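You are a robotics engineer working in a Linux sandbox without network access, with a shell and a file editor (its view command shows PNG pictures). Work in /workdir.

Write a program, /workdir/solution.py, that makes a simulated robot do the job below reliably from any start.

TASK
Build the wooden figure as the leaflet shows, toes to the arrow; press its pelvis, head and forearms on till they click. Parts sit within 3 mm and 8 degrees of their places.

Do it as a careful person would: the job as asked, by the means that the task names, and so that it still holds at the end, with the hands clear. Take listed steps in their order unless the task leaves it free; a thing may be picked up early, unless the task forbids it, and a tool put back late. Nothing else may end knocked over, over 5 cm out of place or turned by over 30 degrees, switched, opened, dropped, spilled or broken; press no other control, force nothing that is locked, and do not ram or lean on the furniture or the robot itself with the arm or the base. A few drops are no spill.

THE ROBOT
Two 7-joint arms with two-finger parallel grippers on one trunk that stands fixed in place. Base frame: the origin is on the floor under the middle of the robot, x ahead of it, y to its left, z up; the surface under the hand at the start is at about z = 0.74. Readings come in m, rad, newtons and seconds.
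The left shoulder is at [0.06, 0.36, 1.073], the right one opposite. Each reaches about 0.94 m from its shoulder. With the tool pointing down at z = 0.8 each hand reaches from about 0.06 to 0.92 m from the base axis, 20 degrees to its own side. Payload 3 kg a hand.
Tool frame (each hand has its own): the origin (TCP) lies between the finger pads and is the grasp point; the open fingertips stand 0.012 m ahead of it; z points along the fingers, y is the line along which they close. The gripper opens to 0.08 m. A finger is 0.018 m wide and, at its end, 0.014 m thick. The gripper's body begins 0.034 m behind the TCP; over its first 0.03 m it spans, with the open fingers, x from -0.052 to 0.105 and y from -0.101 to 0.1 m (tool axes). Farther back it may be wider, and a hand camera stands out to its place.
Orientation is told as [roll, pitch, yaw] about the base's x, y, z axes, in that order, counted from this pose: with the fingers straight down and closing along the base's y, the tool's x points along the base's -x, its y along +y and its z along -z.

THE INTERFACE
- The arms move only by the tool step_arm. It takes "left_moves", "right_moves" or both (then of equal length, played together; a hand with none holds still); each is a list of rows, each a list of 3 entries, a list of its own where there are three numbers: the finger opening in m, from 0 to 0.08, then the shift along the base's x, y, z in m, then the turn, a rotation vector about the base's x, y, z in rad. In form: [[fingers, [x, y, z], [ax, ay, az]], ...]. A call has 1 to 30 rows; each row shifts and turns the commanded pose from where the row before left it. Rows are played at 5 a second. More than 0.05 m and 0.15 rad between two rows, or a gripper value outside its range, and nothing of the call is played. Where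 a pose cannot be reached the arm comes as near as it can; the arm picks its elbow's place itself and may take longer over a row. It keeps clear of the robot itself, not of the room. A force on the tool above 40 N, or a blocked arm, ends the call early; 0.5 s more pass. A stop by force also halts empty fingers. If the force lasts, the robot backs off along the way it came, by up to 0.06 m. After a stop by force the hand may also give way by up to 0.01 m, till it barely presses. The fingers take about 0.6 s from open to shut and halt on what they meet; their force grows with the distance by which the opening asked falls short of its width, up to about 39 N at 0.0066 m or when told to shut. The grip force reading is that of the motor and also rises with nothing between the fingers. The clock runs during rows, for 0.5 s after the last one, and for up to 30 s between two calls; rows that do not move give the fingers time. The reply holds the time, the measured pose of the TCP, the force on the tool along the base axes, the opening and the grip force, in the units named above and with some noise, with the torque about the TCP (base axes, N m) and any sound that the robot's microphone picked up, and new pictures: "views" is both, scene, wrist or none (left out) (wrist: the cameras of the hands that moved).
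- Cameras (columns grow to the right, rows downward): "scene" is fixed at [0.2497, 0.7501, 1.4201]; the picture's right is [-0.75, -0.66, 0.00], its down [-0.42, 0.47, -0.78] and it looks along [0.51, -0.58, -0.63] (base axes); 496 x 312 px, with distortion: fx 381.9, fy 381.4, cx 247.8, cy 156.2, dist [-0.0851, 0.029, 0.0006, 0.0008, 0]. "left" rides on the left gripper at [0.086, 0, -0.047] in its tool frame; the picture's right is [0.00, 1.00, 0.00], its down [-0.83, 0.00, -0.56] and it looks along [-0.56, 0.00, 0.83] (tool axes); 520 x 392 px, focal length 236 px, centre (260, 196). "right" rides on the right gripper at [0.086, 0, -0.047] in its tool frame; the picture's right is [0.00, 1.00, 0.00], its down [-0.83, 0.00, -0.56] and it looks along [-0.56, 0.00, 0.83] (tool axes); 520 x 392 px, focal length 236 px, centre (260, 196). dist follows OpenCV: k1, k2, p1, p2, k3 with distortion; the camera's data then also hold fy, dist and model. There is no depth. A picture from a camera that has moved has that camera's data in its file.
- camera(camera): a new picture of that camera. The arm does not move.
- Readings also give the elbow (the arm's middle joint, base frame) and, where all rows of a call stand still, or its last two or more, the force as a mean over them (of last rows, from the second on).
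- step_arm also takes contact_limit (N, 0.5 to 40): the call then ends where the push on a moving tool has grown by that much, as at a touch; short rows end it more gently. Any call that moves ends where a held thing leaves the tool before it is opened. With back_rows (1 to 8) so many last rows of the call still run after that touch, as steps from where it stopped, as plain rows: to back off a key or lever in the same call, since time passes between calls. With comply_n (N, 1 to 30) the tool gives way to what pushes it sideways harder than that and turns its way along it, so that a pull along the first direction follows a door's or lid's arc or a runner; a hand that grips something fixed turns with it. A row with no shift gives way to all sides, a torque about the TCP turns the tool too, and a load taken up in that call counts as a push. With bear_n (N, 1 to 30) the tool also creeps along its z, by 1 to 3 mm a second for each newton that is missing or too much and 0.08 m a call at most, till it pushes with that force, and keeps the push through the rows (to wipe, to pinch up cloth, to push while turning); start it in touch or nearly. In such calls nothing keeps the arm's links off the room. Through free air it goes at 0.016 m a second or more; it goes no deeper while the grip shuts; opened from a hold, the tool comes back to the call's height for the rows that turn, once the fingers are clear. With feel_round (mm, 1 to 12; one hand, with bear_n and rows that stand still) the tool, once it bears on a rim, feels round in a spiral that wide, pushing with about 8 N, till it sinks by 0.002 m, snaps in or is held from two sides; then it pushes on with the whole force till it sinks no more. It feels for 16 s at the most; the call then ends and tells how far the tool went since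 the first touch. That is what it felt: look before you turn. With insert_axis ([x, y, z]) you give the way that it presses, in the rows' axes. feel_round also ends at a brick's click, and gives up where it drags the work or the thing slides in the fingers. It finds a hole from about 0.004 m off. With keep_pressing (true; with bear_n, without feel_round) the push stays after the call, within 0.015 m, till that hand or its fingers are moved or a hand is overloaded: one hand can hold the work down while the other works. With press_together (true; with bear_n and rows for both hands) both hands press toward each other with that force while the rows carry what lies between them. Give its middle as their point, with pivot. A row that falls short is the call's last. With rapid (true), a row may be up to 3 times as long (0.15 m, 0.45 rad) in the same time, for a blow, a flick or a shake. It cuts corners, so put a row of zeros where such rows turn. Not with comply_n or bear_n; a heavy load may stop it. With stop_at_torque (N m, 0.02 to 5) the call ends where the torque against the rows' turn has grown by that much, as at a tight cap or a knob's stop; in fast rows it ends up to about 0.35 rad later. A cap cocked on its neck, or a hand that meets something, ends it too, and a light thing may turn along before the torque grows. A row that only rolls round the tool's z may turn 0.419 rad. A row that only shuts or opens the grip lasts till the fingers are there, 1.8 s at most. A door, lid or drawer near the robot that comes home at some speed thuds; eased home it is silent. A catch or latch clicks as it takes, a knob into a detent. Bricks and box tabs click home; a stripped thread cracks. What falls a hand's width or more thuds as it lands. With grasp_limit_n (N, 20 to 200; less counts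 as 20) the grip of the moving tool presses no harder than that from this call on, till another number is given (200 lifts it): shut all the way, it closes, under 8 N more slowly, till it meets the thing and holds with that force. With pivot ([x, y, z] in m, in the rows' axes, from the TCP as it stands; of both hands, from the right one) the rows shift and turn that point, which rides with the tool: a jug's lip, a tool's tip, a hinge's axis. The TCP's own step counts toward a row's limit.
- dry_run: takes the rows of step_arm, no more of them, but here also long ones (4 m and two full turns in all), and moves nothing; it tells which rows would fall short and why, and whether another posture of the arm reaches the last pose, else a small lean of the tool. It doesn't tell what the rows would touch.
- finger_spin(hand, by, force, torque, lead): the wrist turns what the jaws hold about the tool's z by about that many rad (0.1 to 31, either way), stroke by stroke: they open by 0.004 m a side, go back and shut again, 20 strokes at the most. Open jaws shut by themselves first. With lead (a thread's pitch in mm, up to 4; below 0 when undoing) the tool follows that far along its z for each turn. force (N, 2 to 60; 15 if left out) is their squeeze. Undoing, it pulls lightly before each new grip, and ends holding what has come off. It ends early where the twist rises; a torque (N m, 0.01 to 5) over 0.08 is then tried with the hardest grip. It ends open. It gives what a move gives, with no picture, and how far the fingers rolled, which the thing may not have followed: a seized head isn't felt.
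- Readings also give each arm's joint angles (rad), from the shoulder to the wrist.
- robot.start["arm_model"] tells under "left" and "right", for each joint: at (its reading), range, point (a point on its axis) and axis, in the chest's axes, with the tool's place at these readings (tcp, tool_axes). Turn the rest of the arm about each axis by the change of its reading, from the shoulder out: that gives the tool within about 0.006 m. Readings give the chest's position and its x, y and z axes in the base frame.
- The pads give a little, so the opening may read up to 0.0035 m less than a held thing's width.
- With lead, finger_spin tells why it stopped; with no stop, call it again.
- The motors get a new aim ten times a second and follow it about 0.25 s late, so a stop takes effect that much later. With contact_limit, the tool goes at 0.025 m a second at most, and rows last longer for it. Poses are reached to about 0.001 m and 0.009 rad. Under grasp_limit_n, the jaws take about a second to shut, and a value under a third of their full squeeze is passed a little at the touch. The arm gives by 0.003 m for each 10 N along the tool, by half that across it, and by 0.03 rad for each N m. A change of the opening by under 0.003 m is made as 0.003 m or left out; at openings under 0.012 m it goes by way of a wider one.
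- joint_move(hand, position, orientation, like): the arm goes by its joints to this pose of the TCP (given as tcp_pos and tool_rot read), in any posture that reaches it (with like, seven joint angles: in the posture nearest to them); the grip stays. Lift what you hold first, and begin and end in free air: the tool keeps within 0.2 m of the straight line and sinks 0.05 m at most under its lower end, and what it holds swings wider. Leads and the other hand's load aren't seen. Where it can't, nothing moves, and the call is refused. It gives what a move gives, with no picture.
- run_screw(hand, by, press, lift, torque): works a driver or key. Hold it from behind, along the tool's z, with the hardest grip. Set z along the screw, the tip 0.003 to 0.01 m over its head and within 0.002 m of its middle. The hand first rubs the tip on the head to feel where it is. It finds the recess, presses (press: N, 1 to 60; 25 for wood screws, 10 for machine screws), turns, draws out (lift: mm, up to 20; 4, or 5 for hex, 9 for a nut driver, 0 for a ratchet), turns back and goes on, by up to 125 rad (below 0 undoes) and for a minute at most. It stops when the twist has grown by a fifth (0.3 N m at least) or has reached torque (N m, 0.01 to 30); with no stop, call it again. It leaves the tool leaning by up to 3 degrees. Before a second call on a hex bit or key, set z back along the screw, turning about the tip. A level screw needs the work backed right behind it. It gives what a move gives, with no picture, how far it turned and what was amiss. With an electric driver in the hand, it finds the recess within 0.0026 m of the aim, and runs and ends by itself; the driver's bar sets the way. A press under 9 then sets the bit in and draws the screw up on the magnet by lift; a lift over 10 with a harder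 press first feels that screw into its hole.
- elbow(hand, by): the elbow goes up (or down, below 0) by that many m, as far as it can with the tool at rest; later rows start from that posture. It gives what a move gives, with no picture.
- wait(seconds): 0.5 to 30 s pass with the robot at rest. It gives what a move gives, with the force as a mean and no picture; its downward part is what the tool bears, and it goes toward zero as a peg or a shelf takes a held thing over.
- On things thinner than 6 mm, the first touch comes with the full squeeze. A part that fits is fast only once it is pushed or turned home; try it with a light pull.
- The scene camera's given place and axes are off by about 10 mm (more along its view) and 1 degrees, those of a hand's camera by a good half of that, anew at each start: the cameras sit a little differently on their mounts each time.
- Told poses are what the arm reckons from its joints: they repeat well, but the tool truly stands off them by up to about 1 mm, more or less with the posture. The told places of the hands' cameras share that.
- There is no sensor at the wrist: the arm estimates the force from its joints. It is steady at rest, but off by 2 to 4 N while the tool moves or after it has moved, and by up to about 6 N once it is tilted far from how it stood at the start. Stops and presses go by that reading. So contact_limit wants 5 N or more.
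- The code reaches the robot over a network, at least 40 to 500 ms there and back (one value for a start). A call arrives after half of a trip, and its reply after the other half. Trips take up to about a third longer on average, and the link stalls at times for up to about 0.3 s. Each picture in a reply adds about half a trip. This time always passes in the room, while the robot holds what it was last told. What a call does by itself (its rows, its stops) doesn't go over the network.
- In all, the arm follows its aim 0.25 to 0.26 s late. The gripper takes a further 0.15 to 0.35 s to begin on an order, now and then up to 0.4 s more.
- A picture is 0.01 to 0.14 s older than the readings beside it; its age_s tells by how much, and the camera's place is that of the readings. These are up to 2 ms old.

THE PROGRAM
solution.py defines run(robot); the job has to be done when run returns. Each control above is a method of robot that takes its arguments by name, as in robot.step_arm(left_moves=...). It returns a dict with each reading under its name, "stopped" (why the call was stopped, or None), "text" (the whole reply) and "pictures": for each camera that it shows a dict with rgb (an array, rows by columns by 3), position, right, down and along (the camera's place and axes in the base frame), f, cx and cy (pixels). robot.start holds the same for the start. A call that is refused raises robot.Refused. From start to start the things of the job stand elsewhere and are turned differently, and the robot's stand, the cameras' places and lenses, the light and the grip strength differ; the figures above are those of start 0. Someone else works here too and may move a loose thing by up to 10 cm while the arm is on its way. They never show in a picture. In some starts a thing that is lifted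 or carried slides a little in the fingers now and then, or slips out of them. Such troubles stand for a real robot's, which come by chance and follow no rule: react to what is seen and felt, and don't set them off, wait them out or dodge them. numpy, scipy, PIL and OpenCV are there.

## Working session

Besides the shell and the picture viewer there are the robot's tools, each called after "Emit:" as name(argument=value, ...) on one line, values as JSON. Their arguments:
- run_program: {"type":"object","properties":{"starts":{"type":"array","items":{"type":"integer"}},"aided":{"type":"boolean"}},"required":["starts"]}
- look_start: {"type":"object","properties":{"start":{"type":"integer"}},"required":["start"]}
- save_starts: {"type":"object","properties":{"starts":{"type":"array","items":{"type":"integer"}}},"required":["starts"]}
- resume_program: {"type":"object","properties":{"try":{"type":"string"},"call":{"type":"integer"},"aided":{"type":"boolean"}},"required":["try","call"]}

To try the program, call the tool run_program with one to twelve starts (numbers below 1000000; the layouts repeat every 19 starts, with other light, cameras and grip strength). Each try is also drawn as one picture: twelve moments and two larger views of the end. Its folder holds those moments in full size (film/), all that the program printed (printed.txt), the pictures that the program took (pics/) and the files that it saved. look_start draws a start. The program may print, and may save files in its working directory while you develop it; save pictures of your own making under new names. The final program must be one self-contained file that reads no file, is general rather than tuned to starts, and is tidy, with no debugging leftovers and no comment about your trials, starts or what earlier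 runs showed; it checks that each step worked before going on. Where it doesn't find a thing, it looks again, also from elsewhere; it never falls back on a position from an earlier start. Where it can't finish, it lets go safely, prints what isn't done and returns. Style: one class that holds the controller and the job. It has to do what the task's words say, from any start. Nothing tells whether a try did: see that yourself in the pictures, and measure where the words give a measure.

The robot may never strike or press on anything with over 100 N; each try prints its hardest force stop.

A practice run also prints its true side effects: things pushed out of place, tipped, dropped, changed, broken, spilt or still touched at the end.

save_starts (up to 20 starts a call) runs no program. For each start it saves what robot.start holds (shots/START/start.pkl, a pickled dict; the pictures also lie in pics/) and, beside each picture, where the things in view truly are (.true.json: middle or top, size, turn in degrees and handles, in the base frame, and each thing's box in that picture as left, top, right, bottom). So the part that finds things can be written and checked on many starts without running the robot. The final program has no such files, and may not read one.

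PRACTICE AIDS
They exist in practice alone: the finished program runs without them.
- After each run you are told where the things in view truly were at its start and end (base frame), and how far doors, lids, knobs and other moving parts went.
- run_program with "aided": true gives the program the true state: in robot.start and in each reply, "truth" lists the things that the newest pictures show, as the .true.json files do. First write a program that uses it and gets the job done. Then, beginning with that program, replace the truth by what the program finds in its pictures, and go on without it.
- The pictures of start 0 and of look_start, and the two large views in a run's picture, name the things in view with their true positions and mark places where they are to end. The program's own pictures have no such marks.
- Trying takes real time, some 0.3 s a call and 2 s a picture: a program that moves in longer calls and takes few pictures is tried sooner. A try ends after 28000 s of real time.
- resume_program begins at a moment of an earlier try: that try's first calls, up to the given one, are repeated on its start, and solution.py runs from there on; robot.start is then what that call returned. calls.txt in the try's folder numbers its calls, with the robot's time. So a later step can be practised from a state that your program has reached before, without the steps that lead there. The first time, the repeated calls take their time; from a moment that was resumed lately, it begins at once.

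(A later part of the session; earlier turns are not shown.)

```bash
cd /workdir/dev; cat vision.py net.py
```

```text
from motion import *
import cv2
from scipy.optimize import least_squares

FINGER = 6


def told_camera(picture):
    axes = np.column_stack([picture["right"], picture["down"], picture["along"]])
    return pose(picture["position"], Rotation.from_matrix(axes).as_matrix())


def nudged(T, change):
    """A pose shifted and turned in its own axes."""
    return T @ pose(change[:3], Rotation.from_rotvec(change[3:6]).as_matrix())


def project(view, points):
    """Pixel places and depths of points."""
    local = (points - view.T[:3, 3]) @ view.T[:3, :3]
    return local[..., :2] / np.maximum(local[..., 2:], 0.005) * view.f + view.centre, local[..., 2]


def rays_of(view, pixels):
    return np.column_stack([(pixels - view.centre) / view.f, np.ones(len(pixels))]) @ view.T[:3, :3].T


def on_level(view, pixels, z):
    rays = rays_of(view, pixels)
    return view.T[:3, 3] + rays * ((z - view.T[2, 3]) / rays[:, 2:])


def sample(image, pixels):
    pixels = pixels.astype(np.float32)
    return cv2.remap(image, pixels[..., 0], pixels[..., 1], cv2.INTER_LINEAR)


def in_picture(view, pixels, border=2):
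    return ((pixels > border) & (pixels < 2 * view.centre - border)).all(-1)


def colours(rgb):
    """Masks of the table's wood, the boards' blue and pale paper or wall."""
    red, green, blue = np.moveaxis(cv2.GaussianBlur(rgb.astype(np.float32), (0, 0), 1.2) + 1, 2, 0)
    table = (blue < 0.55 * red) & (green > 0.5 * red) & (green < 0.95 * red) & (red > 25)
    board = (red < 0.85 * blue) & (blue > 25)
    return table, board, ~table & ~board & (green > 55) & (blue > 0.7 * red)


def table_matches(views, search):
    """Pixel pairs of the same spots of table grain in pairs of views."""
    cell, half = 0.001, 18
    middle = np.median([on_level(view, view.centre[None], TABLE)[0] for view in views], 0)
    steps = np.arange(-300, 300) * cell
    grid = block(middle[0] + steps, middle[1] + steps, [TABLE]).reshape(600, 600, 3)
    grains, masks, matches = [], [], []
    for view in views:
        pixels, depth = project(view, grid)
        grain = sample(np.log(view.rgb[..., :2].mean(2, dtype=np.float32) + 10), pixels)
        mask = sample(colours(view.rgb)[0].astype(np.uint8), pixels)
        mask *= (depth > 0) & (np.linalg.norm(grid - view.T[:3, 3], axis=2) < 0.52)
        grains.append((cv2.GaussianBlur(grain, (0, 0), 0.8) - cv2.GaussianBlur(grain, (0, 0), 4)) * cv2.erode(mask, np.ones((5, 5))))
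        masks.append(mask.astype(np.float32))
    reach = half + search
    for i, j in itertools.combinations(range(len(views)), 2):
        shared, found = cv2.blur(masks[i] * masks[j], (2 * half + 1,) * 2) > 0.93, []
        for r, c in itertools.product(range(reach, 600 - reach, 30), repeat=2):
            if not shared[r, c]:
                continue
            score = cv2.matchTemplate(grains[j][r - reach:r + reach + 1, c - reach:c + reach + 1],
                                      grains[i][r - half:r + half + 1, c - half:c + half + 1], cv2.TM_CCOEFF_NORMED)
            _, best, _, (b, a) = cv2.minMaxLoc(score)
            if best < 0.5 or min(a, b) < 1 or max(a, b) >= 2 * search:
                continue
            s = score[a - 1:a + 2, b - 1:b + 2]
            mixed = (s[2, 2] + s[0, 0] - s[0, 2] - s[2, 0]) / 4
            curve = [[s[0, 1] + s[2, 1] - 2 * best, mixed], [mixed, s[1, 0] + s[1, 2] - 2 * best]]
            if np.linalg.det(curve) > 1e-5:
                fine = np.linalg.solve(curve, [(s[0, 1] - s[2, 1]) / 2, (s[1, 0] - s[1, 2]) / 2])
                if abs(fine).max() <= 1:
                    found.append((grid[r, c], grid[r, c] + cell * np.append(fine + [a - search, b - search], 0)))
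        if found:
            here, there = np.swapaxes(found, 0, 1)
            matches.append((views[i], project(views[i], here)[0], views[j], project(views[j], there)[0]))
    return matches


def calibrate(views):
    """The error of a hand camera's mount, from the table's grain in several views; and the misfit that is left."""
    error = np.zeros(7)

    def misfit(error):
        for view in views:
            view.T = nudged(view.told, error)
        level = TABLE + error[6]
        apart = [(on_level(a, here, level) - on_level(b, there, level))[:, :2].ravel() for a, here, b, there in matches]
        return 1000 * np.concatenate(apart + [np.full(30, 0.3 * error[6])])

    for search, scales in ((24, (5, 1.5, 0.5)), (6, (0.4,)), (3, (0.3,))):
        matches = table_matches(views, search)
        for scale in scales:
            error = least_squares(misfit, error, loss="cauchy", f_scale=scale, x_scale=0.001).x
        left = misfit(error)[:-30]
    return error[:6], np.median(abs(left)) / 1000 if len(left) > 200 else np.inf


def finger_pieces(opening):
    """The fingers as they hide things from their own camera, a little enlarged."""
    pieces = []
    for side, w in itertools.product((1, -1), [opening * 500]):
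        pad = block([-10.5, 10.5], [side * (w - 1), side * (w + 15)], [-10, 13])
        stem = np.vstack([block([-10.5, 10.5], [side * (w + 4), side * (w + 16)], [-8]),
                          block([-13, 13], [side * (w + 10), side * (w + 30)], [-36])])
        pieces += [convex(FINGER, pad), convex(FINGER, stem)]
    return pieces


def clear_mask(view):
    """Where the fingers and their load leave the picture free."""
    clear = np.ones(view.rgb.shape[:2], np.uint8)
    for pieces, T in view.hand:
        for piece in pieces:
            cv2.fillConvexPoly(clear, cv2.convexHull(project(view, apply(T, piece.corners))[0].astype(np.int32)), 0)
    return clear


def cast(view, pixels, bodies):
    """The material met first at each pixel, the number of its body and its depth; bodies are (pieces, pose)."""
    rays, eye = rays_of(view, pixels), view.T[:3, 3]
    nearest, material, owner = np.full(len(rays), np.inf), np.zeros(len(rays), int), np.full(len(rays), -1)
    axis = unit(rays.mean(0))
    spread = np.arccos((unit(rays) @ axis).min().clip(-1, 1))
    for number, (pieces, T) in enumerate(bodies):
        for piece in pieces:
            to_centre = apply(T, piece.centre) - eye
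            distance = np.linalg.norm(to_centre)
            if np.arccos(np.clip(to_centre @ axis / distance, -1, 1)) < spread + np.arcsin(min(piece.radius / distance, 1)):
                depth = pierce(piece, T, eye, rays)
                first = depth < nearest
                nearest[first], material[first], owner[first] = depth[first], piece.material, number
    return material, owner, nearest


def outline(view, pieces, T, others):
    """Points (in the body's frame) on the visible outlines of a body, with their normals in the picture and materials."""
    points, normals, materials = [], [], []
    for piece in pieces:
        pixels, depth = project(view, apply(T, piece.corners))
        if depth.min() < 0.012:
            continue
        order = cv2.convexHull(pixels.astype(np.float32), returnPoints=False)[:, 0]
        order = np.append(order, order[0])
        edges = np.diff(pixels[order], axis=0)
        run = np.append(0, np.cumsum(np.linalg.norm(edges, axis=1)))
        count = int(np.clip(run[-1] / (1.5 if piece.material == HOLE else 3), 8, 120))
        places = (np.arange(count) + 0.5) * run[-1] / count
        which = np.searchsorted(run, places) - 1
        share = ((places - run[which]) / (run[which + 1] - run[which]))[:, None]
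        points.append(piece.corners[order[which]] * (1 - share) + piece.corners[order[which + 1]] * share)
        normals.append(unit(edges[which, ::-1] * [1, -1]))
        materials.append(np.full(count, piece.material))
    if not points:
        return np.zeros((0, 3)), np.zeros((0, 2)), np.zeros(0, int)
    points, normals, materials = np.vstack(points), np.vstack(normals), np.concatenate(materials)
    pixels = project(view, apply(T, points))[0]
    met, owner, _ = cast(view, np.vstack([pixels - 0.4 * normals, pixels + 1.5 * normals]),
                      [(pieces, T)] + view.hand + others)
    inside, outside = met.reshape(2, -1)
    keep = (inside == materials) & (owner[:len(points)] == 0) & (outside != materials) & (outside != FINGER)
    keep &= in_picture(view, pixels) & ~((materials == WOOD) & (outside == HOLE))
    return points[keep], normals[keep], materials[keep]


def find_edges(view, pixels, normals, materials, reach):
    """How far along each normal its material ends in the picture, and how clearly."""
    offsets = np.arange(-np.ceil(reach) - 2, np.ceil(reach) + 2.1, 0.5)
    lines = pixels[:, None] + offsets[:, None] * normals[:, None]
    profile = np.zeros(lines.shape[:2], np.float32)
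    for material in np.unique(materials):
        chosen = materials == material
        profile[chosen] = sample(view.maps[material], lines[chosen]) / 255
    fall, places = np.maximum(-np.diff(profile), 0), offsets[1:] - 0.25
    smooth = cv2.blur(fall, (5, 1))
    peak = places[(smooth * np.exp(-(places / reach) ** 2)).argmax(1)]
    fall = fall * (abs(places - peak[:, None]) < 2.1)
    clarity = fall.sum(1)
    return (fall * places).sum(1) / (clarity + 1e-6), clarity * (clarity > 0.2)


def fit(kind, T, views, others, slack, turn_slack, axes=np.eye(3), search=0.005, riding=False, near=None):
    """Move a body from pose T till its outlines lie on those in the views.

    slack and turn_slack tell how far it may be off along and about the given axes. A riding body's pose is told
    in the tool's frame. With near, only the outline round that point of the body counts. Gives the pose, the share
    of the outline that was found, and the outline's length.
    """
    pieces, start = SHAPES[kind].pieces, T
    middle = pieces[0].centre
    spread = np.concatenate([np.broadcast_to(slack, 3), np.broadcast_to(turn_slack, 3)])
    both = np.kron(np.eye(2), axes)
    prior = both @ np.diag(spread ** -2.0) @ both.T
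    share = count = 0
    for width in (search, search, max(0.5 * search, 0.0015), 0.0015, 0.001):
        seen = []
        for view in views:
            carrier = view.tool if riding else np.eye(4)
            points, normals, materials = outline(view, pieces, carrier @ T, others)
            if near is not None:
                close = np.linalg.norm(points - near, axis=1) < 0.045
                points, normals, materials = points[close], normals[close], materials[close]
            if len(points):
                pixels, depth = project(view, apply(carrier @ T, points))
                reach = np.clip(width * view.f / depth.mean(), 2.0, 25.0)
                offset, clarity = find_edges(view, pixels, normals, materials, reach)
                seen.append((view, carrier, points, normals, (pixels * normals).sum(1) + offset, clarity, reach))
        if not seen:
            return T, 0.0, 0
        for _ in range(3):
            centre = apply(T, middle)
            moved = np.concatenate([centre - apply(start, middle), gap(start, T)[1]])
            H, g, found = prior.copy(), -prior @ moved, []
            for view, carrier, points, normals, edge, clarity, reach in seen:
                placed = apply(T, points)
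                pixels, depth = project(view, apply(carrier, placed))
                slope = np.column_stack([normals * view.f, -((pixels - view.centre) * normals).sum(1)]) / depth[:, None]
                slope = slope @ view.T[:3, :3].T @ carrier[:3, :3]
                J = np.hstack([slope, np.cross(placed - centre, slope)])
                error = edge - (pixels * normals).sum(1)
                weight = clarity ** 2 / (1 + (error / (0.45 * reach)) ** 2) / 1.2 ** 2
                H, g = H + J.T @ (J * weight[:, None]), g + J.T @ (weight * error)
                found.append((clarity > 0) & (abs(error) < 1.0 + 0.0005 * view.f / depth))
            change = np.linalg.solve(H, g)
            T = pose(centre + change[:3]) @ turn(change[3:], 1) @ pose(-centre) @ T
        found = np.concatenate(found)
        share, count = found.mean(), len(found)
    return T, share, count
import pickle, numpy as np, train
P=pickle.load(open('/workdir/dev/net.pkl','rb'))
def segment(rgb):
    p=train.segment(P,rgb); p[1]+=p[2]; return (p*255).clip(0,255).astype(np.uint8)
```

```bash
cd /workdir/dev; cat find.py sight.py
```

```text
from vision import *
from scipy import ndimage
from scipy.optimize import linear_sum_assignment

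UPWARD = {"foot": (Z, -Z, X, -X), "shin": (Z, -Z, Y), "knee": (Z, Y, Y + Z), "thigh": (Z, -Z, Y), "pelvis": (Z, Y),
          "waist": (Z, Y, Y + Z), "chest": (Z, -Z, Y), "neck": (Z, Y), "head": (Z, Y), "upper arm": (Z, Y),
          "forearm": (Z, Y, X)}


def share_seen(views, masks, points, reach=0.6):
    """For a grid of points, the mean of the views' masks (0 to 255) where they show them, and how many do."""
    total, count = np.zeros((2,) + points.shape[:2], np.float32)
    for view, mask in zip(views, masks):
        pixels, depth = project(view, points)
        seen = sample(view.clear, pixels) * (depth > 0.02) * (depth < reach)
        total += seen * sample(mask, pixels).astype(np.float32) / 255
        count += seen
    return total / np.maximum(count, 1), count


def level_grid(xs, ys, z):
    return block(xs, ys, [z]).reshape(len(xs), len(ys), 3)


def regions(mask, grid, least):
    """Corner points, on the grid, of the mask's regions of more than so many cells; the largest first."""
    mask = cv2.morphologyEx(mask.astype(np.uint8), cv2.MORPH_OPEN, np.ones((7, 7)))
    contours = sorted(cv2.findContours(mask, cv2.RETR_EXTERNAL, cv2.CHAIN_APPROX_SIMPLE)[0], key=cv2.contourArea)[::-1]
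    return [grid[c[:, 0, 1], c[:, 0, 0], :2].astype(np.float32) for c in contours if cv2.contourArea(c) > least]


def find_scenery(views):
    """The table's edges, the peg boards (pose and half sizes) and points on the leaflet's easel."""
    xs, ys = np.arange(0.2, 1.35, 0.002), np.arange(-0.85, 0.7, 0.002)
    grid = level_grid(xs, ys, (TABLE + BOARD) / 2)
    masks = np.array([np.array(colours(view.rgb)) & (view.maps[WOOD] < 100) for view in views], np.uint8) * 255
    table, board, paper = [share_seen(views, masks[:, k], grid, 0.9)[0] > 0.6 for k in range(3)]
    across, along = xs[table[:, abs(ys) < 0.45].mean(1) > 0.25], ys[table.mean(0) > 0.15]
    front, back, right = across.min(), across.max(), along.min()
    inside = (grid[..., 0] > front) & (grid[..., 0] < back) & (grid[..., 1] > right)
    boards = []
    for region in regions(board & inside, grid, 3000):
        middle, size, angle = cv2.minAreaRect(region)
        boards.append((pose([*middle, BOARD]) @ turn(Z, np.radians(angle)), np.array(size) / 2 + 0.003))
    easel = [np.zeros((0, 3))]
    for region in regions(paper & inside, grid, 8000)[:1]:
        corners = cv2.approxPolyDP(cv2.convexHull(region), 0.008, True)[:, 0]
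        edges = np.roll(corners, -1, 0) - corners
        lower = edges[:, 1].argmin()
        T = frame([*corners[lower], TABLE], Z, [*edges[lower], 0])
        points = block(np.arange(-0.01, np.linalg.norm(edges[lower]) + 0.015, 0.008), np.arange(0, 0.24, 0.008), np.arange(0, 0.26, 0.008))
        top = np.minimum(2.0 * points[:, 1] + 0.008, 0.25)
        shell = (points[:, 2] > top - 0.016) | (points[:, 0] == points[0, 0]) | (points[:, 0] == points[-1, 0])
        easel.append(apply(T, points[shell & (points[:, 2] <= top)]))
    return (front, back, right), boards, np.vstack(easel)


def find_pegs(views, boards):
    """Places on the boards where something small stands out in all views."""
    marks, pegs = [], []
    for view in views:
        light = (45 * np.log(cv2.GaussianBlur(view.rgb[..., 2].astype(np.float32), (0, 0), 0.6) + 10)).astype(np.uint8)
        marks.append(cv2.multiply(cv2.absdiff(light, cv2.medianBlur(light, 11)), 20))
    for T, half in boards:
        grid = apply(T, level_grid(*[np.arange(0.01 - h, h - 0.01, 0.001) for h in half], 0.002))
        mark = cv2.GaussianBlur(share_seen(views, marks, grid, 0.45)[0], (0, 0), 1)
        pegs += list(grid[(mark > 0.33) & (mark == ndimage.maximum_filter(mark, 21))])
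    return pegs


def nearest_views(views, point, count):
    """The views that show a point best, from ways that differ."""
    seen = []
    for view in views:
        pixels, depth = project(view, point + 0.015 * np.vstack([X, -X, Y, -Y]))
        if depth.min() > 0.03 and in_picture(view, pixels).all() and sample(view.clear, pixels[None]).all():
            seen.append(view)
    lines = np.array([view.T[:3, 3] - point for view in seen]).reshape(-1, 3)
    cost, chosen = np.linalg.norm(lines, axis=1), []
    for _ in range(min(count, len(seen))):
        chosen.append(seen[cost.argmin()])
        best = cost.argmin()
        cost = cost * (1 + 0.5 * np.exp(-(np.linalg.norm(unit(lines) - unit(lines[best]), axis=1) / 0.3) ** 2))
        cost[best] = np.inf
    return chosen


def judge(views, middle, radius, step, others):
    """A function that tells how much more of the views (in square mm each) a body near the middle would explain."""
    samples = []
    for view in views:
        centre, depth = project(view, middle)
        steps = np.arange(-radius, radius, step) * view.f / depth
        pixels = block(centre[0] + steps, centre[1] + steps, [0])[:, :2] + 0.3 * np.outer(np.tile(steps, len(steps)), [0.1, 0])
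        pixels = pixels[in_picture(view, pixels)]
        if len(pixels):
            belief = np.array([sample(layer, pixels[None])[0] for layer in view.maps]) / 255
            belief = np.vstack([belief, np.full(len(pixels), 0.5)])
            material, _, depth = cast(view, pixels, others + view.hand)
            samples.append((view.T[:3, 3], rays_of(view, pixels), belief, material, depth))

    def gain(kind, T):
        total = 0.0
        for eye, rays, belief, before, nearest in samples:
            after = before
            for piece in SHAPES[kind].pieces:
                depth = pierce(piece, T, eye, rays)
                after, nearest = np.where(depth < nearest, piece.material, after), np.minimum(depth, nearest)
            changed = np.nonzero(after != before)[0]
            total += (belief[after[changed], changed] - belief[before[changed], changed]).sum()
            total += (2 * belief[HOLE, after == HOLE] - 1).sum()
        return total * (1000 * step) ** 2 / max(len(samples), 1)

    return gain


def resting(kind, upward, heading, place):
    """The pose in which a part rests at a place with the given way of its own pointing up."""
    R = turn(Z, heading) @ inv(frame([0, 0, 0], upward, -Y if abs(unit(upward)[2]) > 0.9 else Z))
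    middle = apply(R, SHAPES[kind].middle)
    return shifted(R, place - [middle[0], middle[1], apply(R, SHAPES[kind].skin)[:, 2].min()])


def guesses(kind, place, heading, headings=4):
    """Poses in which a part may rest at a place, where the wood that was seen stretches along heading."""
    for upward in UPWARD[kind]:
        on_end = abs(unit(upward)[2]) > 0.9
        count = 1 if on_end and kind not in ("foot", "chest", "pelvis", "forearm") else 8 if kind in ("knee", "waist", "neck") else headings
        for k in range(count):
            yield resting(kind, upward, heading + 2 * np.pi * k / count, place)


def identify(views, cloud, kinds, level, others, expected=()):
    """For a cloud of wooden points, each kind's best pose there and how well it explains the views."""
    middle = cloud.mean(0)
    views = nearest_views(views, middle, 4) or views
    others = [(pieces, T) for pieces, T in others if np.linalg.norm(T[:2, 3] - middle[:2]) < 0.2]
    radius = np.linalg.norm(cloud - middle, axis=1).max() + 0.015
    rough, fine = judge(views, middle, radius, radius / 20, others), judge(views, middle, radius, radius / 40, others)
    tree = cKDTree(cloud[:, :2])
    thickest = cloud[max(tree.query_ball_point(cloud[:, :2], 0.018), key=len)]
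    trials = [(rough(kind, T), kind, T) for kind, T in expected]
    for points in [cloud, thickest] if np.linalg.norm((thickest.mean(0) - middle)[:2]) > 0.005 else [cloud]:
        stretch = np.linalg.eigh(np.cov(points[:, :2].T))[1][:, 1]
        place = np.append(points.mean(0)[:2], level(points.mean(0)))
        trials += [(rough(kind, T), kind, T) for kind in kinds for T in guesses(kind, place, np.arctan2(stretch[1], stretch[0]))]
    trials.sort(key=lambda trial: -trial[0])
    found, tried = {}, []
    for score, kind, T in trials:
        way = (kind, round(T[2, 2]))
        if score > 0.55 * trials[0][0] > 0 and tried.count(way) < 2 and len(tried) < 12:
            tried.append(way)
            T, share, _ = fit(kind, T, views, others, *leeway(T), search=0.006)
            if 0.95 < abs(T[2, 2]) < 0.9999:
                T = frame(T[:3, 3], Z * T[2, 2], T[:3, 0])
                T, share, _ = fit(kind, T, views, others, *leeway(T), search=0.003)
            score = fine(kind, T) * (0.75 + 0.25 * share) * (1.03 if T[2, 2] > 0.99 else 1.0)
            found[kind] = max(found.get(kind, (-np.inf, T)), (score, T), key=lambda result: result[0])
    return found


def leeway(T):
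    """How far a resting part's guessed pose may be off: little in height and tilt where it stands on end."""
    return ([0.004, 0.004, 0.001], [0.003, 0.003, 0.4]) if abs(T[2, 2]) > 0.995 else ([0.004, 0.004, 0.003], 0.25)


def wooden_clouds(views, level, low, high, bodies):
    """Clouds of points in a stretch of the table that look wooden in all views and belong to no known body."""
    xs, ys, zs = np.arange(low[0], high[0], 0.004), np.arange(low[1], high[1], 0.004), TABLE + np.arange(0.005, 0.08, 0.006)
    points = block(xs, ys, zs).reshape(len(xs), -1, 3)
    share, count = share_seen(views, [view.maps[WOOD] for view in views], points, 0.55)
    solid = (share > 0.72) & (count >= 2)
    free = points[solid][:, 2] > level(points[solid])
    for pieces, T in bodies:
        for piece in pieces:
            free &= (apply(inv(T), points[solid]) @ piece.faces[:, :3].T + piece.faces[:, 3]).max(1) > 0.005
    solid[solid] = free
    labels, count = ndimage.label(solid.reshape(len(xs), len(ys), -1))
    labels, points = labels[labels > 0], points[solid]
    return [cloud for cloud in (points[labels == k + 1] for k in range(count)) if len(cloud) >= 10 and cloud[:, 2].min() < TABLE + 0.04]


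def find_parts(views, kinds, level, low, high, bodies):
    """The loose parts, out of the given kinds, that the views show in a stretch of the table: (kind, pose) pairs."""
    kinds, found = list(kinds), []
    while kinds:
        known = bodies + [(SHAPES[kind].pieces, T) for kind, T in found]
        results = [identify(views, cloud, set(kinds), level, known) for cloud in wooden_clouds(views, level, low, high, known)]
        scores = np.array([[max(result.get(kind, (0,))[0], 0) for kind in kinds] for result in results]).reshape(-1, len(kinds))
        new = [(kinds[k], results[n][kinds[k]][1]) for n, k in zip(*linear_sum_assignment(-scores))
               if scores[n, k] > 0.35e6 * SHAPES[kinds[k]].volume ** (2 / 3)]
        if not new:
            break
        for kind, _ in new:
            kinds.remove(kind)
        found += new
    return found


def find_base(views, riders):
    """The pose of the figure's base, or None; riders are the bodies on it, with poses in its frame."""
    grid = level_grid(np.arange(0.25, 1.05, 0.004), np.arange(-0.65, 0.65, 0.004), TABLE + 0.022)
    share, count = share_seen(views, [cv2.add(view.maps[DISC], view.maps[PRINT]) for view in views], grid)
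    disc = cv2.getStructuringElement(cv2.MORPH_ELLIPSE, (35, 35)).astype(np.float32)
    match = cv2.filter2D(share * (count > 0), -1, disc / disc.sum())
    if match.max() < 0.5:
        return None
    middle = grid[np.unravel_index(match.argmax(), match.shape)]
    views = nearest_views(views, middle, 4)
    gain = judge(views, middle, 0.06, 0.003, [])
    T = max((pose([*middle[:2], TABLE]) @ turn(Z, yaw) for yaw in np.arange(0, 2 * np.pi, np.pi / 12)), key=lambda T: gain("base", T))
    T, share, _ = fit("base", T, views, [(pieces, T @ at) for pieces, at in riders], [0.005, 0.005, 0.001], [0.003, 0.003, 0.2], search=0.008)
    return T if share > 0.4 else None
from find import *
from net import segment

# Views of the table's left half: where the camera is, the spot that it looks at, and the way that the fingers point.
SURVEY = [((0.40, 0.38, 1.07), (0.58, 0.38), (1, 0)), ((0.36, 0.12, 1.07), (0.50, 0.12), (1, 0.3)),
          ((0.58, 0.04, 1.12), (0.60, 0.28), (0.4, 1)), ((0.58, 0.12, 1.13), (0.74, 0.06), (1, -0.4)),
          ((0.70, 0.20, 1.11), (0.84, 0.10), (1, -0.8)), ((0.66, 0.34, 1.11), (0.79, 0.36), (1, 0.1)),
          ((0.56, 0.44, 1.10), (0.62, 0.24), (0.2, -1)), ((0.56, 0.28, 1.12), (0.52, 0.30), (1, 0.2))]


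def middle_of(part):
    return apply(part.T, SHAPES[part.kind].middle)


class Sight(Motion):
    doubt, least = 0.75, 0.45
    in_doubt, searches = False, 0

    # ---- seeing ----

    def bodies(self, *ignored):
        """The pieces and poses of all known parts, standing or held."""
        held = [(part, self.tool(hand) @ part.grip) for hand, part in self.held.items() if part and part not in ignored]
        return [(SHAPES[part.kind].pieces, T) for part, T in [(part, part.T) for part in self.standing(*ignored)] + held]

    def loose(self, *ignored):
        return [part for part in self.standing(*ignored) if not part.mounted]

    def look(self, hand, *goals, step=0.015, settling=False):
        """Take a picture, after a short move if there is a goal; what the hand holds is measured in it."""
        if goals:
            reply = self.slide(hand, *goals, step=step, views="wrist")
        else:
            reply = self.fingers(hand, self.opening[hand], 1, views="wrist")
        if reply["stopped"]:
            raise Stuck("the hand was stopped on its way")
        picture = reply["pictures"][hand]
        view = SimpleNamespace(rgb=picture["rgb"], maps=segment(picture["rgb"]), told=told_camera(picture), f=picture["f"],
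                               centre=np.array([picture["cx"], picture["cy"]]) - 0.5, tool=self.tool(hand))
        view.T = nudged(view.told, self.mount_error[hand])
        view.hand = [(finger_pieces(self.width(hand)), view.tool)]
        part = self.held[hand]
        if part:
            self.measure_grip(hand, view, settling)
            view.hand.append((SHAPES[part.kind].pieces, view.tool @ part.grip))
        view.clear = clear_mask(view)
        return view

    def holds(self, hand):
        return self.width(hand) > 0.45 * self.held[hand].width

    def measure_grip(self, hand, view, settling):
        """Find how the held part sits: it settles along the fingers as they shut, and may slide down or pivot later."""
        part = self.held[hand]
        if not self.holds(hand):
            raise Stuck(f"the {part.kind} has slipped out")
        others, down = self.bodies(part), Z if settling else unit(-view.tool[2, :3] * [1, 0, 1])
        axes = frame([0, 0, 0], down, Y)[:3, :3]
        slack = [0.0004, 0.0003, 0.0015] if settling else [0.0002, 0.0001, 0.0004]
        roll = 0.03 if part.kind == "pelvis" else 0.004
        T, share, count = fit(part.kind, part.grip, [view], others, slack, [0.01, roll, roll], axes, 0.003, riding=True)
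        if share < self.doubt:
            starts = [shifted(turn(Y, pivot) @ part.grip, drop * down) for drop in (0, -0.004, 0.005, 0.011, 0.018) for pivot in (0, 0.25, -0.25)]
            roll = 0.15 if part.kind in ("knee", "waist", "head", "pelvis") else 0.015
            slid = max((fit(part.kind, start, [view], others, [0.001, 0.001, 0.004], [0.15, roll, roll], axes, 0.005, riding=True)
                        for start in starts), key=lambda result: result[1] ** 2 * result[2])
            if slid[1] > share + 0.12:
                T, share, count = slid
        if share < self.least:
            raise Stuck(f"the {part.kind} doesn't sit in the fingers as it should")
        part.grip = T

    def overview(self, hand):
        """Views of the table's half on a hand's side; with each search they lie farther from the usual places."""
        views, mirror = [], np.array([1, HANDS[hand], 1])
        for eye, at, heading in SURVEY:
            stray = self.random.uniform(-1, 1, 3) * (0.008 + 0.015 * min(self.searches, 3))
            for aside in ((0, 0, 0), (-0.04, 0, 0.07), (-0.08, 0.03, 0.14)):
                goal = aimed((np.add(eye, aside) + stray) * mirror, (np.append(at, TABLE) + 2 * stray * [1, 1, 0]) * mirror,
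                             np.append(heading, 0) * mirror)
                if self.gripper_room([goal], OPEN, self.obstacles())[0] > 0.025:
                    try:
                        self.travel(hand, goal)
                    except Stuck:
                        continue
                    self.opening[hand] = OPEN
                    views.append(self.look(hand))
                    break
        return views

    def explore(self):
        """Calibrate the hands' cameras and map the table."""
        views = []
        for hand in HANDS:
            seen = self.overview(hand)
            self.mount_error[hand], misfit = calibrate(seen)
            if misfit > 0.001:
                seen += self.overview(hand)
                self.mount_error[hand], misfit = calibrate(seen)
            views += seen
        self.map_table(views)

    def map_table(self, views):
        (self.front, self.back, self.end), self.boards, easel = find_scenery(views)
        self.take_stock(views)
        taken = cKDTree(self.obstacles()[len(self.fixtures):, :2])
        pegs = [peg for peg in find_pegs(views, self.boards) if taken.query(peg[:2])[0] > 0.004]
        pegs += [part.T[:3, 3] for part in self.loose() if part.T[2, 2] > 0.99 and board_distance(self.boards, part.T[:3, 3]) < 0]
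        self.fixtures = np.vstack([easel] + [block([x - 0.001, x + 0.001], [y - 0.001, y + 0.001], BOARD + np.array([0.003, 0.008]))
                                             for x, y, _ in pegs])

    def take_stock(self, views):
        """Find the figure and all loose parts anew."""
        T = find_base(views, [(SHAPES[part.kind].pieces, inv(self.base.T) @ part.T) for part in self.parts[1:] if part.mounted])
        if T is not None:
            if self.base.T is not None:
                self.move_figure(T @ inv(self.base.T))
            self.base.T = T
        loose = [part for part in self.parts if not part.mounted]
        for part in loose:
            part.T = None
        known = self.bodies() + [(ROD_ROOM, part.T) for part in self.standing() if part is self.base]
        for kind, T in find_parts(views, [part.kind for part in loose], self.level, (self.front, self.end), (self.back, 0.7), known):
            next(part for part in loose if part.kind == kind and part.T is None).T = T

    def search(self):
        """Look over the whole table again."""
        self.take_stock([view for hand in HANDS for view in self.overview(hand)])
        self.in_doubt = False
        self.searches = self.searches + 1 if any(part.T is None for part in self.parts) else 0

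    def views_of(self, point, count, elevation):
        """Pictures of a point on the figure from so many sides."""
        points, views = self.obstacles(), []
        tree, options = cKDTree(points), []
        for azimuth, rise in itertools.product(np.radians(np.arange(90, 271, 22.5)), (elevation, elevation + 0.3)):
            toward = np.array([np.cos(azimuth) * np.cos(rise), np.sin(azimuth) * np.cos(rise), np.sin(rise)])
            for sense in (1, -1):
                T = aimed(point + 0.19 * toward, point, sense * toward * [1, 1, 0])
                if self.gripper_room([T], OPEN, points)[0] > 0.012:
                    options.append((toward, T, abs(azimuth - np.pi) + rise))
        choices = [[cost + extra + 0.5 * self.parked(hand), hand, toward, T, posture] for hand in HANDS if options
                   for (toward, T, extra), posture, cost in zip(options, *self.reach(hand, [[o[1]] for o in options], tree))]
        while len(views) < count:
            cost, hand, toward, T, posture = min(choices, key=lambda choice: choice[0], default=[np.inf] * 5)
            if not np.isfinite(cost):
                raise Stuck("there is no place to look from")
            self.travel(hand, T, posture)
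            views.append(self.look(hand))
            choices = [choice for choice in choices if choice[1] == hand and choice[2] @ toward < 0.88]
        return views

    def move_figure(self, change):
        for part in self.parts:
            if part.mounted:
                part.T = change @ part.T

    def lose(self, part, why):
        """Give up what was believed about a part's place."""
        self.in_doubt = True
        if not part.mounted:
            part.T = None
        raise Stuck(f"the {part.kind} {why}")

    def recognise(self, part, views):
        """Measure a loose part in close views; it may turn out to be of another kind, or to be gone."""
        others, kind = self.bodies(part), part.kind
        rivals = [p for p in self.parts if not p.mounted and p not in self.held.values()
                  and 0.55 < SHAPES[p.kind].volume / SHAPES[kind].volume < 1.8]
        found = identify(views, apply(part.T, SHAPES[kind].skin), {p.kind for p in rivals}, self.level, others, [(kind, part.T)])
        best = max(found, key=lambda k: found[k][0] * (1.03 if k == kind else 1), default=None)
        if best is not None:
            T, share, _ = fit(best, found[best][1], views, others, *leeway(found[best][1]), search=0.002)
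        if best is None or share < 0.55:
            self.lose(part, "is not where it was")
        part.T = T
        if best != kind:
            next(p for p in rivals if p.kind == best).kind, part.kind = kind, best
            raise Stuck(f"what looked like the {kind} is the {best}")

    def measure_mounted(self, part, views, tip=None):
        """Measure the base or a mounted part in close views, most of all round a pin's tip (a point of the part)."""
        others = self.bodies(part, *self.held.values())
        turn_slack = [0.002, 0.002, 0.05] if part is self.base else [0.01, 0.01, 0.06]
        T, share, count = fit(part.kind, part.T, views, others, [0.003, 0.003, 0.001], turn_slack, search=0.006)
        if share < 0.5 or count < 20:
            self.lose(part, "of the figure is not where it was")
        if tip is not None:
            T = fit(part.kind, T, views, others, 0.0005, 1e-4, search=0.0015, near=tip)[0]
        spin = turn(Z, gap(part.T, T)[1][2] * (part is self.base))
        self.move_figure(pose(apply(T, SHAPES[part.kind].middle) * [1, 1, 0]) @ spin @ pose(-middle_of(part) * [1, 1, 0]))
        part.T = T

    def find_spin(self, foot, views):
        """Find how a foot is turned on its rod."""
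        gain = judge(views, apply(foot.T, 0.008 * Z), 0.05, 0.0015, self.bodies(foot))
        T = max((foot.T @ turn(Z, angle) for angle in np.arange(0, 2 * np.pi, 0.12)), key=lambda T: gain("foot", T))
        fitted = fit("foot", T, views, self.bodies(foot), 0.0007, [0.003, 0.003, 0.1], search=0.003)[0]
        foot.T = T @ turn(Z, gap(T, fitted)[1][2])

    def sits(self, part, views):
        """Whether views show a mounted part where it should be."""
        if part.kind == "foot":
            self.find_spin(part, views)
        axes = part.T[:3, :3]
        T, share, count = fit(part.kind, part.T, views, self.bodies(part), [0.0015, 0.0015, 0.002], [0.015, 0.015, 0.3], axes, 0.004)
        return share > 0.6 and count > 12 and np.linalg.norm(gap(part.T, T)[0]) < 0.004
```

```bash
cd /workdir/dev; sed -n 1,300p job.py
```

```text
from sight import *

HOVER = 0.025
LIFT = 0.045
ROUND = ("shin", "knee", "thigh", "waist", "neck", "head", "upper arm")
CLICKING = ("pelvis", "head", "forearm")
# Where each part is gripped: the point and the width in mm, the line of closing (None: any across the part), a cost.
GRIPS = {
    "base": [((0, 0, 166), 32, X, 0), ((14, 0, 170), 4, Y, 3), ((-14, 0, 170), 4, Y, 3)],
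    "foot": [((0, 0, 8), 18, X, 0), ((0, -12.5, 5), 45, Y, 2), ((0, 0, 7.5), 15, Z, 2)],
    "shin": [((0, 0, 43), 20, None, 0), ((0, 0, 30), 19, None, 1), ((0, 0, 29), 58, Z, 3)],
    "knee": [((0, 0, 7), 18, None, 0), ((0, 0, 7), 14, Z, 3)],
    "thigh": [((0, 0, 44), 24, None, 0), ((0, 0, 32), 23, None, 1), ((0, 0, 29), 58, Z, 3)],
    "pelvis": [((0, 0, 15), 52, X, 0), ((0, 0, 15), 29, Y, 1), ((10, 0, 16), 32, Z, 3), ((-10, 0, 16), 32, Z, 3),
               ((0, 0, 112), 5, X, 4), ((0, 0, 112), 5, Y, 4)],
    "waist": [((0, 0, 8.5), 26, None, 0), ((0, 0, 8.5), 17, Z, 3)],
    "chest": [((0, 0, 41), 32, Y, 0), ((0, 0, 30), 32, Y, 1), ((0, 0, 16), 49, X, 1), ((0, 0, 25), 50, Z, 3),
              *[((side * x, 0, z), width, Y, 3) for side in (1, -1) for x, z, width in ((14, 44, 31), (31, 42, 19), (45, 54, 4.6))]],
    "neck": [((0, 0, 6), 17, None, 0), ((0, 0, 6), 12, Z, 3)],
    "head": [((0, 0, 22), 29, None, 0), ((0, 0, 20.5), 41, Z, 3)],
    "upper arm": [((0, 0, 31), 17, None, 0), ((0, 0, 20), 18, None, 0.2), ((0, 0, 30.5), 61, Z, 3)],
    "forearm": [((0, 0, 55), 8.5, Y, 0), ((0, 0, 28), 12.5, None, 1.5)],
}
# The ways of their own that may point up when parts are put down, with costs; the others stand or lie on any side.
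RESTS = {"pelvis": [((0, 1, -0.11), 0), ((0, -1, -0.11), 0)],
         "foot": [(Z, 0), (X, 2), (-X, 2), ((0.85, 0, -0.53), 4), ((-0.85, 0, -0.53), 4)]}


def figure_seats():
    """The parts' places in the leaflet's order: each on a pin of its carrier, with its pose there and the pin's length."""
    seats = {"base": SimpleNamespace(name="base", kind="base", part=None)}

    def add(kind, hand, carrier, at, pin):
        name, side = f"{hand} {kind}".strip(), -HANDS.get(hand, 0)
        spins = np.radians(np.arange(0, 360, 30) if kind in ROUND else side * np.array([35, 50, 65]) if kind == "foot" else [0, 180])
        seats[name] = SimpleNamespace(name=name, kind=kind, hand=hand, side=side, carrier=seats[carrier], pin=pin / 1000,
                                      at=pose(at[:3, 3] / 1000, at[:3, :3]), spins=spins, spin=0.0, part=None)

    for (kind, z), hand in itertools.product((("foot", 22), ("shin", 37), ("knee", 95), ("thigh", 109)), HANDS):
        add(kind, hand, "base", pose([-14 * HANDS[hand], 0, z]), 184 - z)
    add("pelvis", "", "base", pose([0, 0, 168]), 16)
    for kind, z in (("waist", 31.6), ("chest", 48.6), ("neck", 100), ("head", 112.5)):
        add(kind, "", "pelvis", pose([0, 0, z]), 127 - z)
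    for hand in HANDS:
        add("upper arm", hand, "chest", shoulder(-HANDS[hand]) @ pose([0, 0, 9]), 18.5)
    for hand in HANDS:
        add("forearm", hand, hand + " upper arm", pose([0, 0, 50.8]), 10.2)
    return seats


def home_of(seat):
    return seat.carrier.part.T @ seat.at


def goals_of(seat):
    """The poses in which a part may end on a seat, each with the heights over it at which it may be let go."""
    depths = [seat.pin] if seat.kind in CLICKING else [seat.pin - 0.001, seat.pin - 0.004, 0.07, 0.055, 0.04, 0.03, 0.02]
    heights = [seat.pin - depth for depth in depths if depth <= min(seat.pin, 0.08)]
    return [SimpleNamespace(T=home_of(seat) @ turn(Z, spin), axis=home_of(seat)[:3, 2], spin=spin, hover=seat.pin + HOVER,
                            heights=heights, cost=0.0) for spin in seat.spins]


def facing(place):
    """The base's pose at a place, with its arrow toward the robot."""
    return pose(place) @ turn(Z, -np.pi / 2)


def behind(places, site, spread):
    """Whether places lie behind a site, as the robot sees it, and no farther than spread to its side."""
    return (places[..., 0] > site[0] - 0.05) & (abs(places[..., 1] - site[1]) < spread)


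def table_goal(T, cost):
    return SimpleNamespace(T=T, axis=Z, hover=0.035, heights=[0.0] if abs(T[2, 2]) > 0.9 else [0.0, 0.003, 0.0055], cost=cost)


class Job(Sight):
    def __init__(self, robot):
        super().__init__(robot)
        self.seats = figure_seats()
        self.seats["base"].part = self.base
        self.site = None

    # ---- planning ----

    def viewpoints(self, hand, T, opening, points, load=None):
        """Two tool poses behind T, some way apart, from which to look at what lies before it; or None."""
        poses = np.array([T @ pose([0, aside, -0.06]) for aside in (0, 0.04, -0.04, 0.06, -0.06)])
        free = self.gripper_room(poses, opening, points) > 0.005
        if load:
            tree, skin = load
            free &= [tree.query(apply(T, skin), distance_upper_bound=0.02)[0].min() > 0.008 for T in poses]
        stretch = np.linalg.norm(poses[:, :3, 3] - 0.21 * T[:3, 2] - self.arms[hand]["points"][1], axis=1)
        pairs = [[a, b] for a, b in ((1, 2), (3, 0), (4, 0)) if free[[0, a, b]].all()]
        return list(poses[min(pairs, key=lambda pair: max(*stretch[pair], 0.73))]) if pairs else None

    def grasps(self, part, points):
        """The ways in which the gripper fits round a part where it stands; far ones may be taken with the very fingertips."""
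        points, grasps = np.vstack([points, apply(part.T, SHAPES[part.kind].skin)]), []
        outward = min((middle_of(part) - arm["points"][1] for arm in self.arms.values()), key=np.linalg.norm)
        for point, width, line, cost in GRIPS[part.kind]:
            point, width = apply(part.T, np.array(point) / 1000), width / 1000
            if line is not None:
                lines = [part.T[:3, :3] @ line * side for side in (1, -1)]
            elif abs(part.T[2, 2]) > 0.95:
                lines = [unit(np.cross(part.T[:3, 2], apply(turn(Z, k * np.pi / 6), outward * [1, 1, 0]))) for k in range(12)]
            else:
                lines = [unit(np.cross(part.T[:3, 2], Z)) * side for side in (1, -1)]
            lines = [unit(line * [1, 1, 0.3]) if abs(line[2]) < 0.15 else line for line in lines if abs(line[2]) < 0.45]
            tilts = [15, 27, 38, 49, 62] + [75, 90] * (part.mounted and part is not self.base)
            for line, tilt in itertools.product(lines, np.radians([0] + tilts + [-tilt for tilt in tilts])):
                T = frame(point, line[2] * line - Z, np.cross(Z, line)) @ turn(Y, tilt)
                for shy in (0, 0.008):
                    grasp = self.fitted(backed(T, shy), point, width, points)
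                    if grasp:
                        lean = np.arccos(np.clip(-T[:3, 2] @ part.T[:3, 2], -1, 1)) if part.mounted else abs(tilt)
                        grasp.grip, grasp.cost = inv(grasp.tool) @ part.T, grasp.cost + cost + lean + 50 * shy
                        grasps.append(grasp)
                        if np.linalg.norm(outward) < 0.89 or T[:3, 2] @ unit(outward) < 0.5:
                            break
        return grasps

    def fitted(self, T, point, width, points):
        """A grasp at tool pose T, raised till the fingertips are off the table, if the pads still meet the point and there is room."""
        for spare in (0.016, 0.008):
            tips = apply(T, np.vstack([block(*box.T) for box in gripper_boxes(width + spare)[:4]]))
            tool = shifted(T, max((self.level(tips) + 0.0012 - tips[:, 2]).max(), 0) * Z)
            x, _, z = apply(inv(tool), point)
            if abs(x) < 0.0065 and z < 0.0102:
                room = self.gripper_room([backed(tool, by) for by in (0, 0.02, 0.045)], width + spare, points).min()
                if room > 0.002:
                    return SimpleNamespace(tool=tool, width=width, opening=width + spare,
                                           cost=30 * np.hypot(x, z) + 60 * (0.016 - spare) + 100 * max(0.006 - room, 0))
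        return None

    def placing(self, hand, kind, grip, width, goals, points, tree):
        """The best way for a hand with this grip on a part to bring it to one of the goals, or None."""
        ways, chains, load = [], [], (tree, apply(grip, SHAPES[kind].skin[::5]))
        for goal in goals:
            final = goal.T @ inv(grip)
            hover = shifted(final, goal.hover * goal.axis)
            if final[2, 2] > 0.45 or self.gripper_room([hover], width + 0.008, points)[0] < 0.006:
                continue
            for height in goal.heights:
                end = shifted(final, height * goal.axis)
                room = self.gripper_room([end, shifted(end, 0.012 * goal.axis), backed(end, 0.03), backed(end, 0.06)], width + 0.008, points).min()
                if room > 0.002:
                    viewpoints = self.viewpoints(hand, hover, width, points, load)
                    if viewpoints:
                        ways.append(SimpleNamespace(goal=goal, height=height, hover=hover, viewpoints=viewpoints,
                                                    cost=goal.cost + 0.3 * goal.heights.index(height) + 100 * max(0.007 - room, 0)))
                        chains.append(viewpoints + [hover, end, backed(end, 0.06)])
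                    break
        if ways:
            for way, posture, cost in zip(ways, *self.reach(hand, chains, tree)):
                way.posture, way.cost = posture, way.cost + cost
        return min((way for way in ways if np.isfinite(way.cost)), key=lambda way: way.cost, default=None)

    def reachable(self, hand, grasps, points, tree):
        """Those grasps that a hand can look at, take and go on with, the best first, with viewpoints and posture."""
        shoulder = self.arms[hand]["points"][1]
        ways = [SimpleNamespace(grasp=grasp, hand=hand, viewpoints=self.viewpoints(hand, grasp.tool, OPEN, points))
                for grasp in grasps if np.linalg.norm(backed(grasp.tool, 0.21)[:3, 3] - shoulder) < 0.81]
        ways = [way for way in ways if way.viewpoints]
        if ways:
            for way, posture, cost in zip(ways, *self.reach(hand, [w.viewpoints + [w.grasp.tool, w.grasp.after] for w in ways], tree)):
                way.posture, way.cost = posture, cost + way.grasp.cost - HANDS[hand] * way.grasp.tool[1, 3]
        return sorted((way for way in ways if np.isfinite(way.cost)), key=lambda way: way.cost)

    def plan(self, part, goals, ignored=()):
        """The best hand and grasp to bring a part to one of the goals (with none: to press it where it is), or None."""
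        points, around = self.obstacles(part, *ignored), self.obstacles(*ignored)
        tree, best, grasps = cKDTree(points), None, self.grasps(part, points)
        for grasp in grasps:
            grasp.after = shifted(grasp.tool, -0.008 * part.T[:3, 2] if goals is None else LIFT * Z)
        grasps = [grasp for grasp in grasps if self.gripper_room([grasp.after], grasp.width, points)[0] > 0.001]
        onward = {}
        for way in sorted((way for hand in HANDS for way in self.reachable(hand, grasps, around, tree)), key=lambda way: way.cost):
            if best and way.cost + 0.2 >= best.cost:
                break
            key = (way.hand, *np.round(way.grasp.grip[:3, 2 * (part.kind in ROUND):] * 300).ravel())
            if key not in onward:
                onward[key] = SimpleNamespace(cost=0.0) if goals is None else self.placing(
                    way.hand, part.kind, way.grasp.grip, way.grasp.width, goals, points, tree)
            if onward[key] and (not best or way.cost + onward[key].cost < best.cost):
                best, way.part, way.cost = way, part, way.cost + onward[key].cost
        return best

    def lies_free(self, kind, T, tree):
        """Whether a part at this pose would rest on one level, well on the table and clear of everything."""
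        skin = apply(T, SHAPES[kind].skin[::3])
        return tree.query(skin)[0].min() > 0.008 and np.ptp(self.level(skin)) == 0 and skin[:, 0].min() > self.front + 0.015

    def free_spots(self, part):
        """Goals for putting a part down where there is room and the hands can reach; as it is held, if need be."""
        places = block(np.arange(max(self.front + 0.04, 0.4), 0.8, 0.015), np.arange(-0.48, 0.48, 0.015), [TABLE])
        places[:, 2], points = self.level(places), self.obstacles(part)
        size = np.linalg.norm(SHAPES[part.kind].skin - SHAPES[part.kind].middle, axis=1).max() if part.kind in ("pelvis", "chest") else 0.02
        low = np.minimum(cKDTree(points[:, :2]).query(places[:, :2])[0], abs(board_distance(self.boards, places)))
        room = cKDTree(points[points[:, 2] > BOARD + 0.0085][:, :2]).query(places[:, :2])[0]
        cost = abs(places[:, 1]) + 0.7 * abs(places[:, 0] - 0.55) + 5 * np.maximum(0.08 - room, 0) + 5 * np.maximum(size + 0.01 - low, 0)
        cost[(low < 0.02) | (room < 0.04) | (np.linalg.norm(places - self.site, axis=1) < 0.16) | behind(places, self.site, 0.17)] = np.inf
        rests = [(np.array(upward, float), extra) for upward, extra in RESTS.get(part.kind, [(Z, 0), (Y, 2), (-Y, 2)])]
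        if all(upward @ part.T[2, :3] < 0.99 for upward, _ in rests):
            rests.append((part.T[2, :3], 9))
        rests = [(upward, extra and extra + 3 * (upward @ part.T[2, :3] > 0.99)) for upward, extra in rests]
        goals, tree = [], cKDTree(points)
        while np.isfinite(cost.min()) and len(goals) < 72:
            place, price = places[cost.argmin()], 5 * cost.min()
            poses = [(resting(part.kind, upward, k * np.pi / 4, place), extra)
                     for upward, extra in rests for k in range(8)]
            if part in self.held.values():
                depth = max(apply(part.grip, SHAPES[part.kind].skin)[:, 2].max(), 0.014)
                poses += [(frame(place + depth * Z, -Z, turn(Z, k * np.pi / 2)[:3, 0]) @ part.grip, 14) for k in range(4)]
            goals += [table_goal(T, price + extra) for T, extra in poses if self.lies_free(part.kind, T, tree)]
            cost[np.linalg.norm(places - place, axis=1) < 0.07] = np.inf
        return goals

    # ---- handling ----

    def views_from(self, hand, way):
        """Two pictures, from the viewpoints of a grasp or a placing."""
        self.travel(hand, way.viewpoints[0], way.posture)
        return [self.look(hand), self.look(hand, way.viewpoints[1])]

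    def grip(self, plan):
        """Look at the part closely and grip it as planned."""
        hand, part, grasp = plan.hand, plan.part, plan.grasp
        self.opening[hand] = OPEN
        views = self.views_from(hand, plan)
        if part.mounted:
            self.measure_mounted(part, views)
        else:
            self.recognise(part, views)
        near = [g for g in self.grasps(part, self.obstacles(part)) if g.width == grasp.width
                and np.linalg.norm(gap(g.tool, grasp.tool)[1]) < 0.25 and np.linalg.norm(gap(g.tool, grasp.tool)[0]) < 0.025]
        near = [g for g in near if settle(self.arms[hand], g.tool[None], self.joints(hand)[None], 12, margin=0.08, pull=0.0)[1][0]]
        if not near:
            raise Stuck(f"the {part.kind} lies otherwise than it seemed")
        grasp = min(near, key=lambda g: np.linalg.norm(g.grip[:3, 3] - grasp.grip[:3, 3]))
        self.opening[hand], self.way_out[hand] = grasp.opening, backed(grasp.tool, 0.06)
        self.slide(hand, backed(grasp.tool, 0.06), backed(grasp.tool, 0.04))
        if self.slide(hand, grasp.tool, step=0.005, contact_limit=10)["stopped"]:
            raise Stuck(f"the fingers met something on their way to the {part.kind}")
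        self.fingers(hand, 0.0, 1)
        if not -0.005 < self.width(hand) - grasp.width < 0.003:
            self.fingers(hand, grasp.opening)
            raise Stuck(f"the fingers didn't close on the {part.kind}")
        part.grip = shifted(grasp.grip, (inv(self.tool(hand)) @ grasp.tool)[:3, 3] * [1, 0, 1])
        part.width, part.taken, self.held[hand] = grasp.width, part.grip, part

    def pick(self, plan):
        self.grip(plan)
        self.way_out[plan.hand] = shifted(self.tool(plan.hand), LIFT * Z)
        self.look(plan.hand, self.way_out[plan.hand], step=0.008, settling=True)
        self.way_out[plan.hand] = None

    def way_to(self, hand, goals):
        part, points = self.held[hand], self.obstacles()
        way = self.placing(hand, part.kind, part.grip, part.width, goals, points, cKDTree(points))
        if way is None:
            raise Stuck(f"the {part.kind} can't be brought to its place in this grip")
        return way

    def let_go(self, hand):
        """Open the fingers and draw back; gives a picture from there."""
        part, self.held[hand] = self.held[hand], None
        self.way_out[hand] = backed(self.tool(hand), 0.06)
        self.fingers(hand, part.width + 0.008, 4)
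        view = self.look(hand, self.way_out[hand], step=0.01)
        self.way_out[hand] = None
        return view

    def put_down(self, hand, goals):
        part, way = self.held[hand], self.way_to(hand, goals)
        self.travel(hand, way.viewpoints[0], way.posture)
        self.look(hand, way.hover)
        self.way_out[hand], rest = way.hover, shifted(way.goal.T @ inv(part.grip), way.height * Z)
        if self.slide(hand, shifted(rest, 0.005 * Z), step=0.005, contact_limit=8)["stopped"]:
            self.in_doubt = True
            raise Stuck(f"something is in the way under the {part.kind}")
        self.slide(hand, shifted(rest, -0.0005 * Z), step=0.0012, contact_limit=6)
        self.look(hand)
        if part.mounted:
            self.move_figure(way.goal.T @ inv(part.T))
        part.T = way.goal.T
        view = self.let_go(hand)
        part.T, share, _ = fit(part.kind, part.T, [view], self.bodies(part), *leeway(part.T))
        if share < 0.5:
            self.lose(part, "didn't stay where it was put")

    def set_aside(self, part, limit=np.inf):
        """Move a part to a free spot, if a hand can do so with a grasp that costs less than the limit."""
        plan = self.plan(part, self.free_spots(part))
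        if not plan or plan.grasp.cost > limit:
            return False
        self.pick(plan)
        self.put_down(plan.hand, self.free_spots(part))
        return True
```

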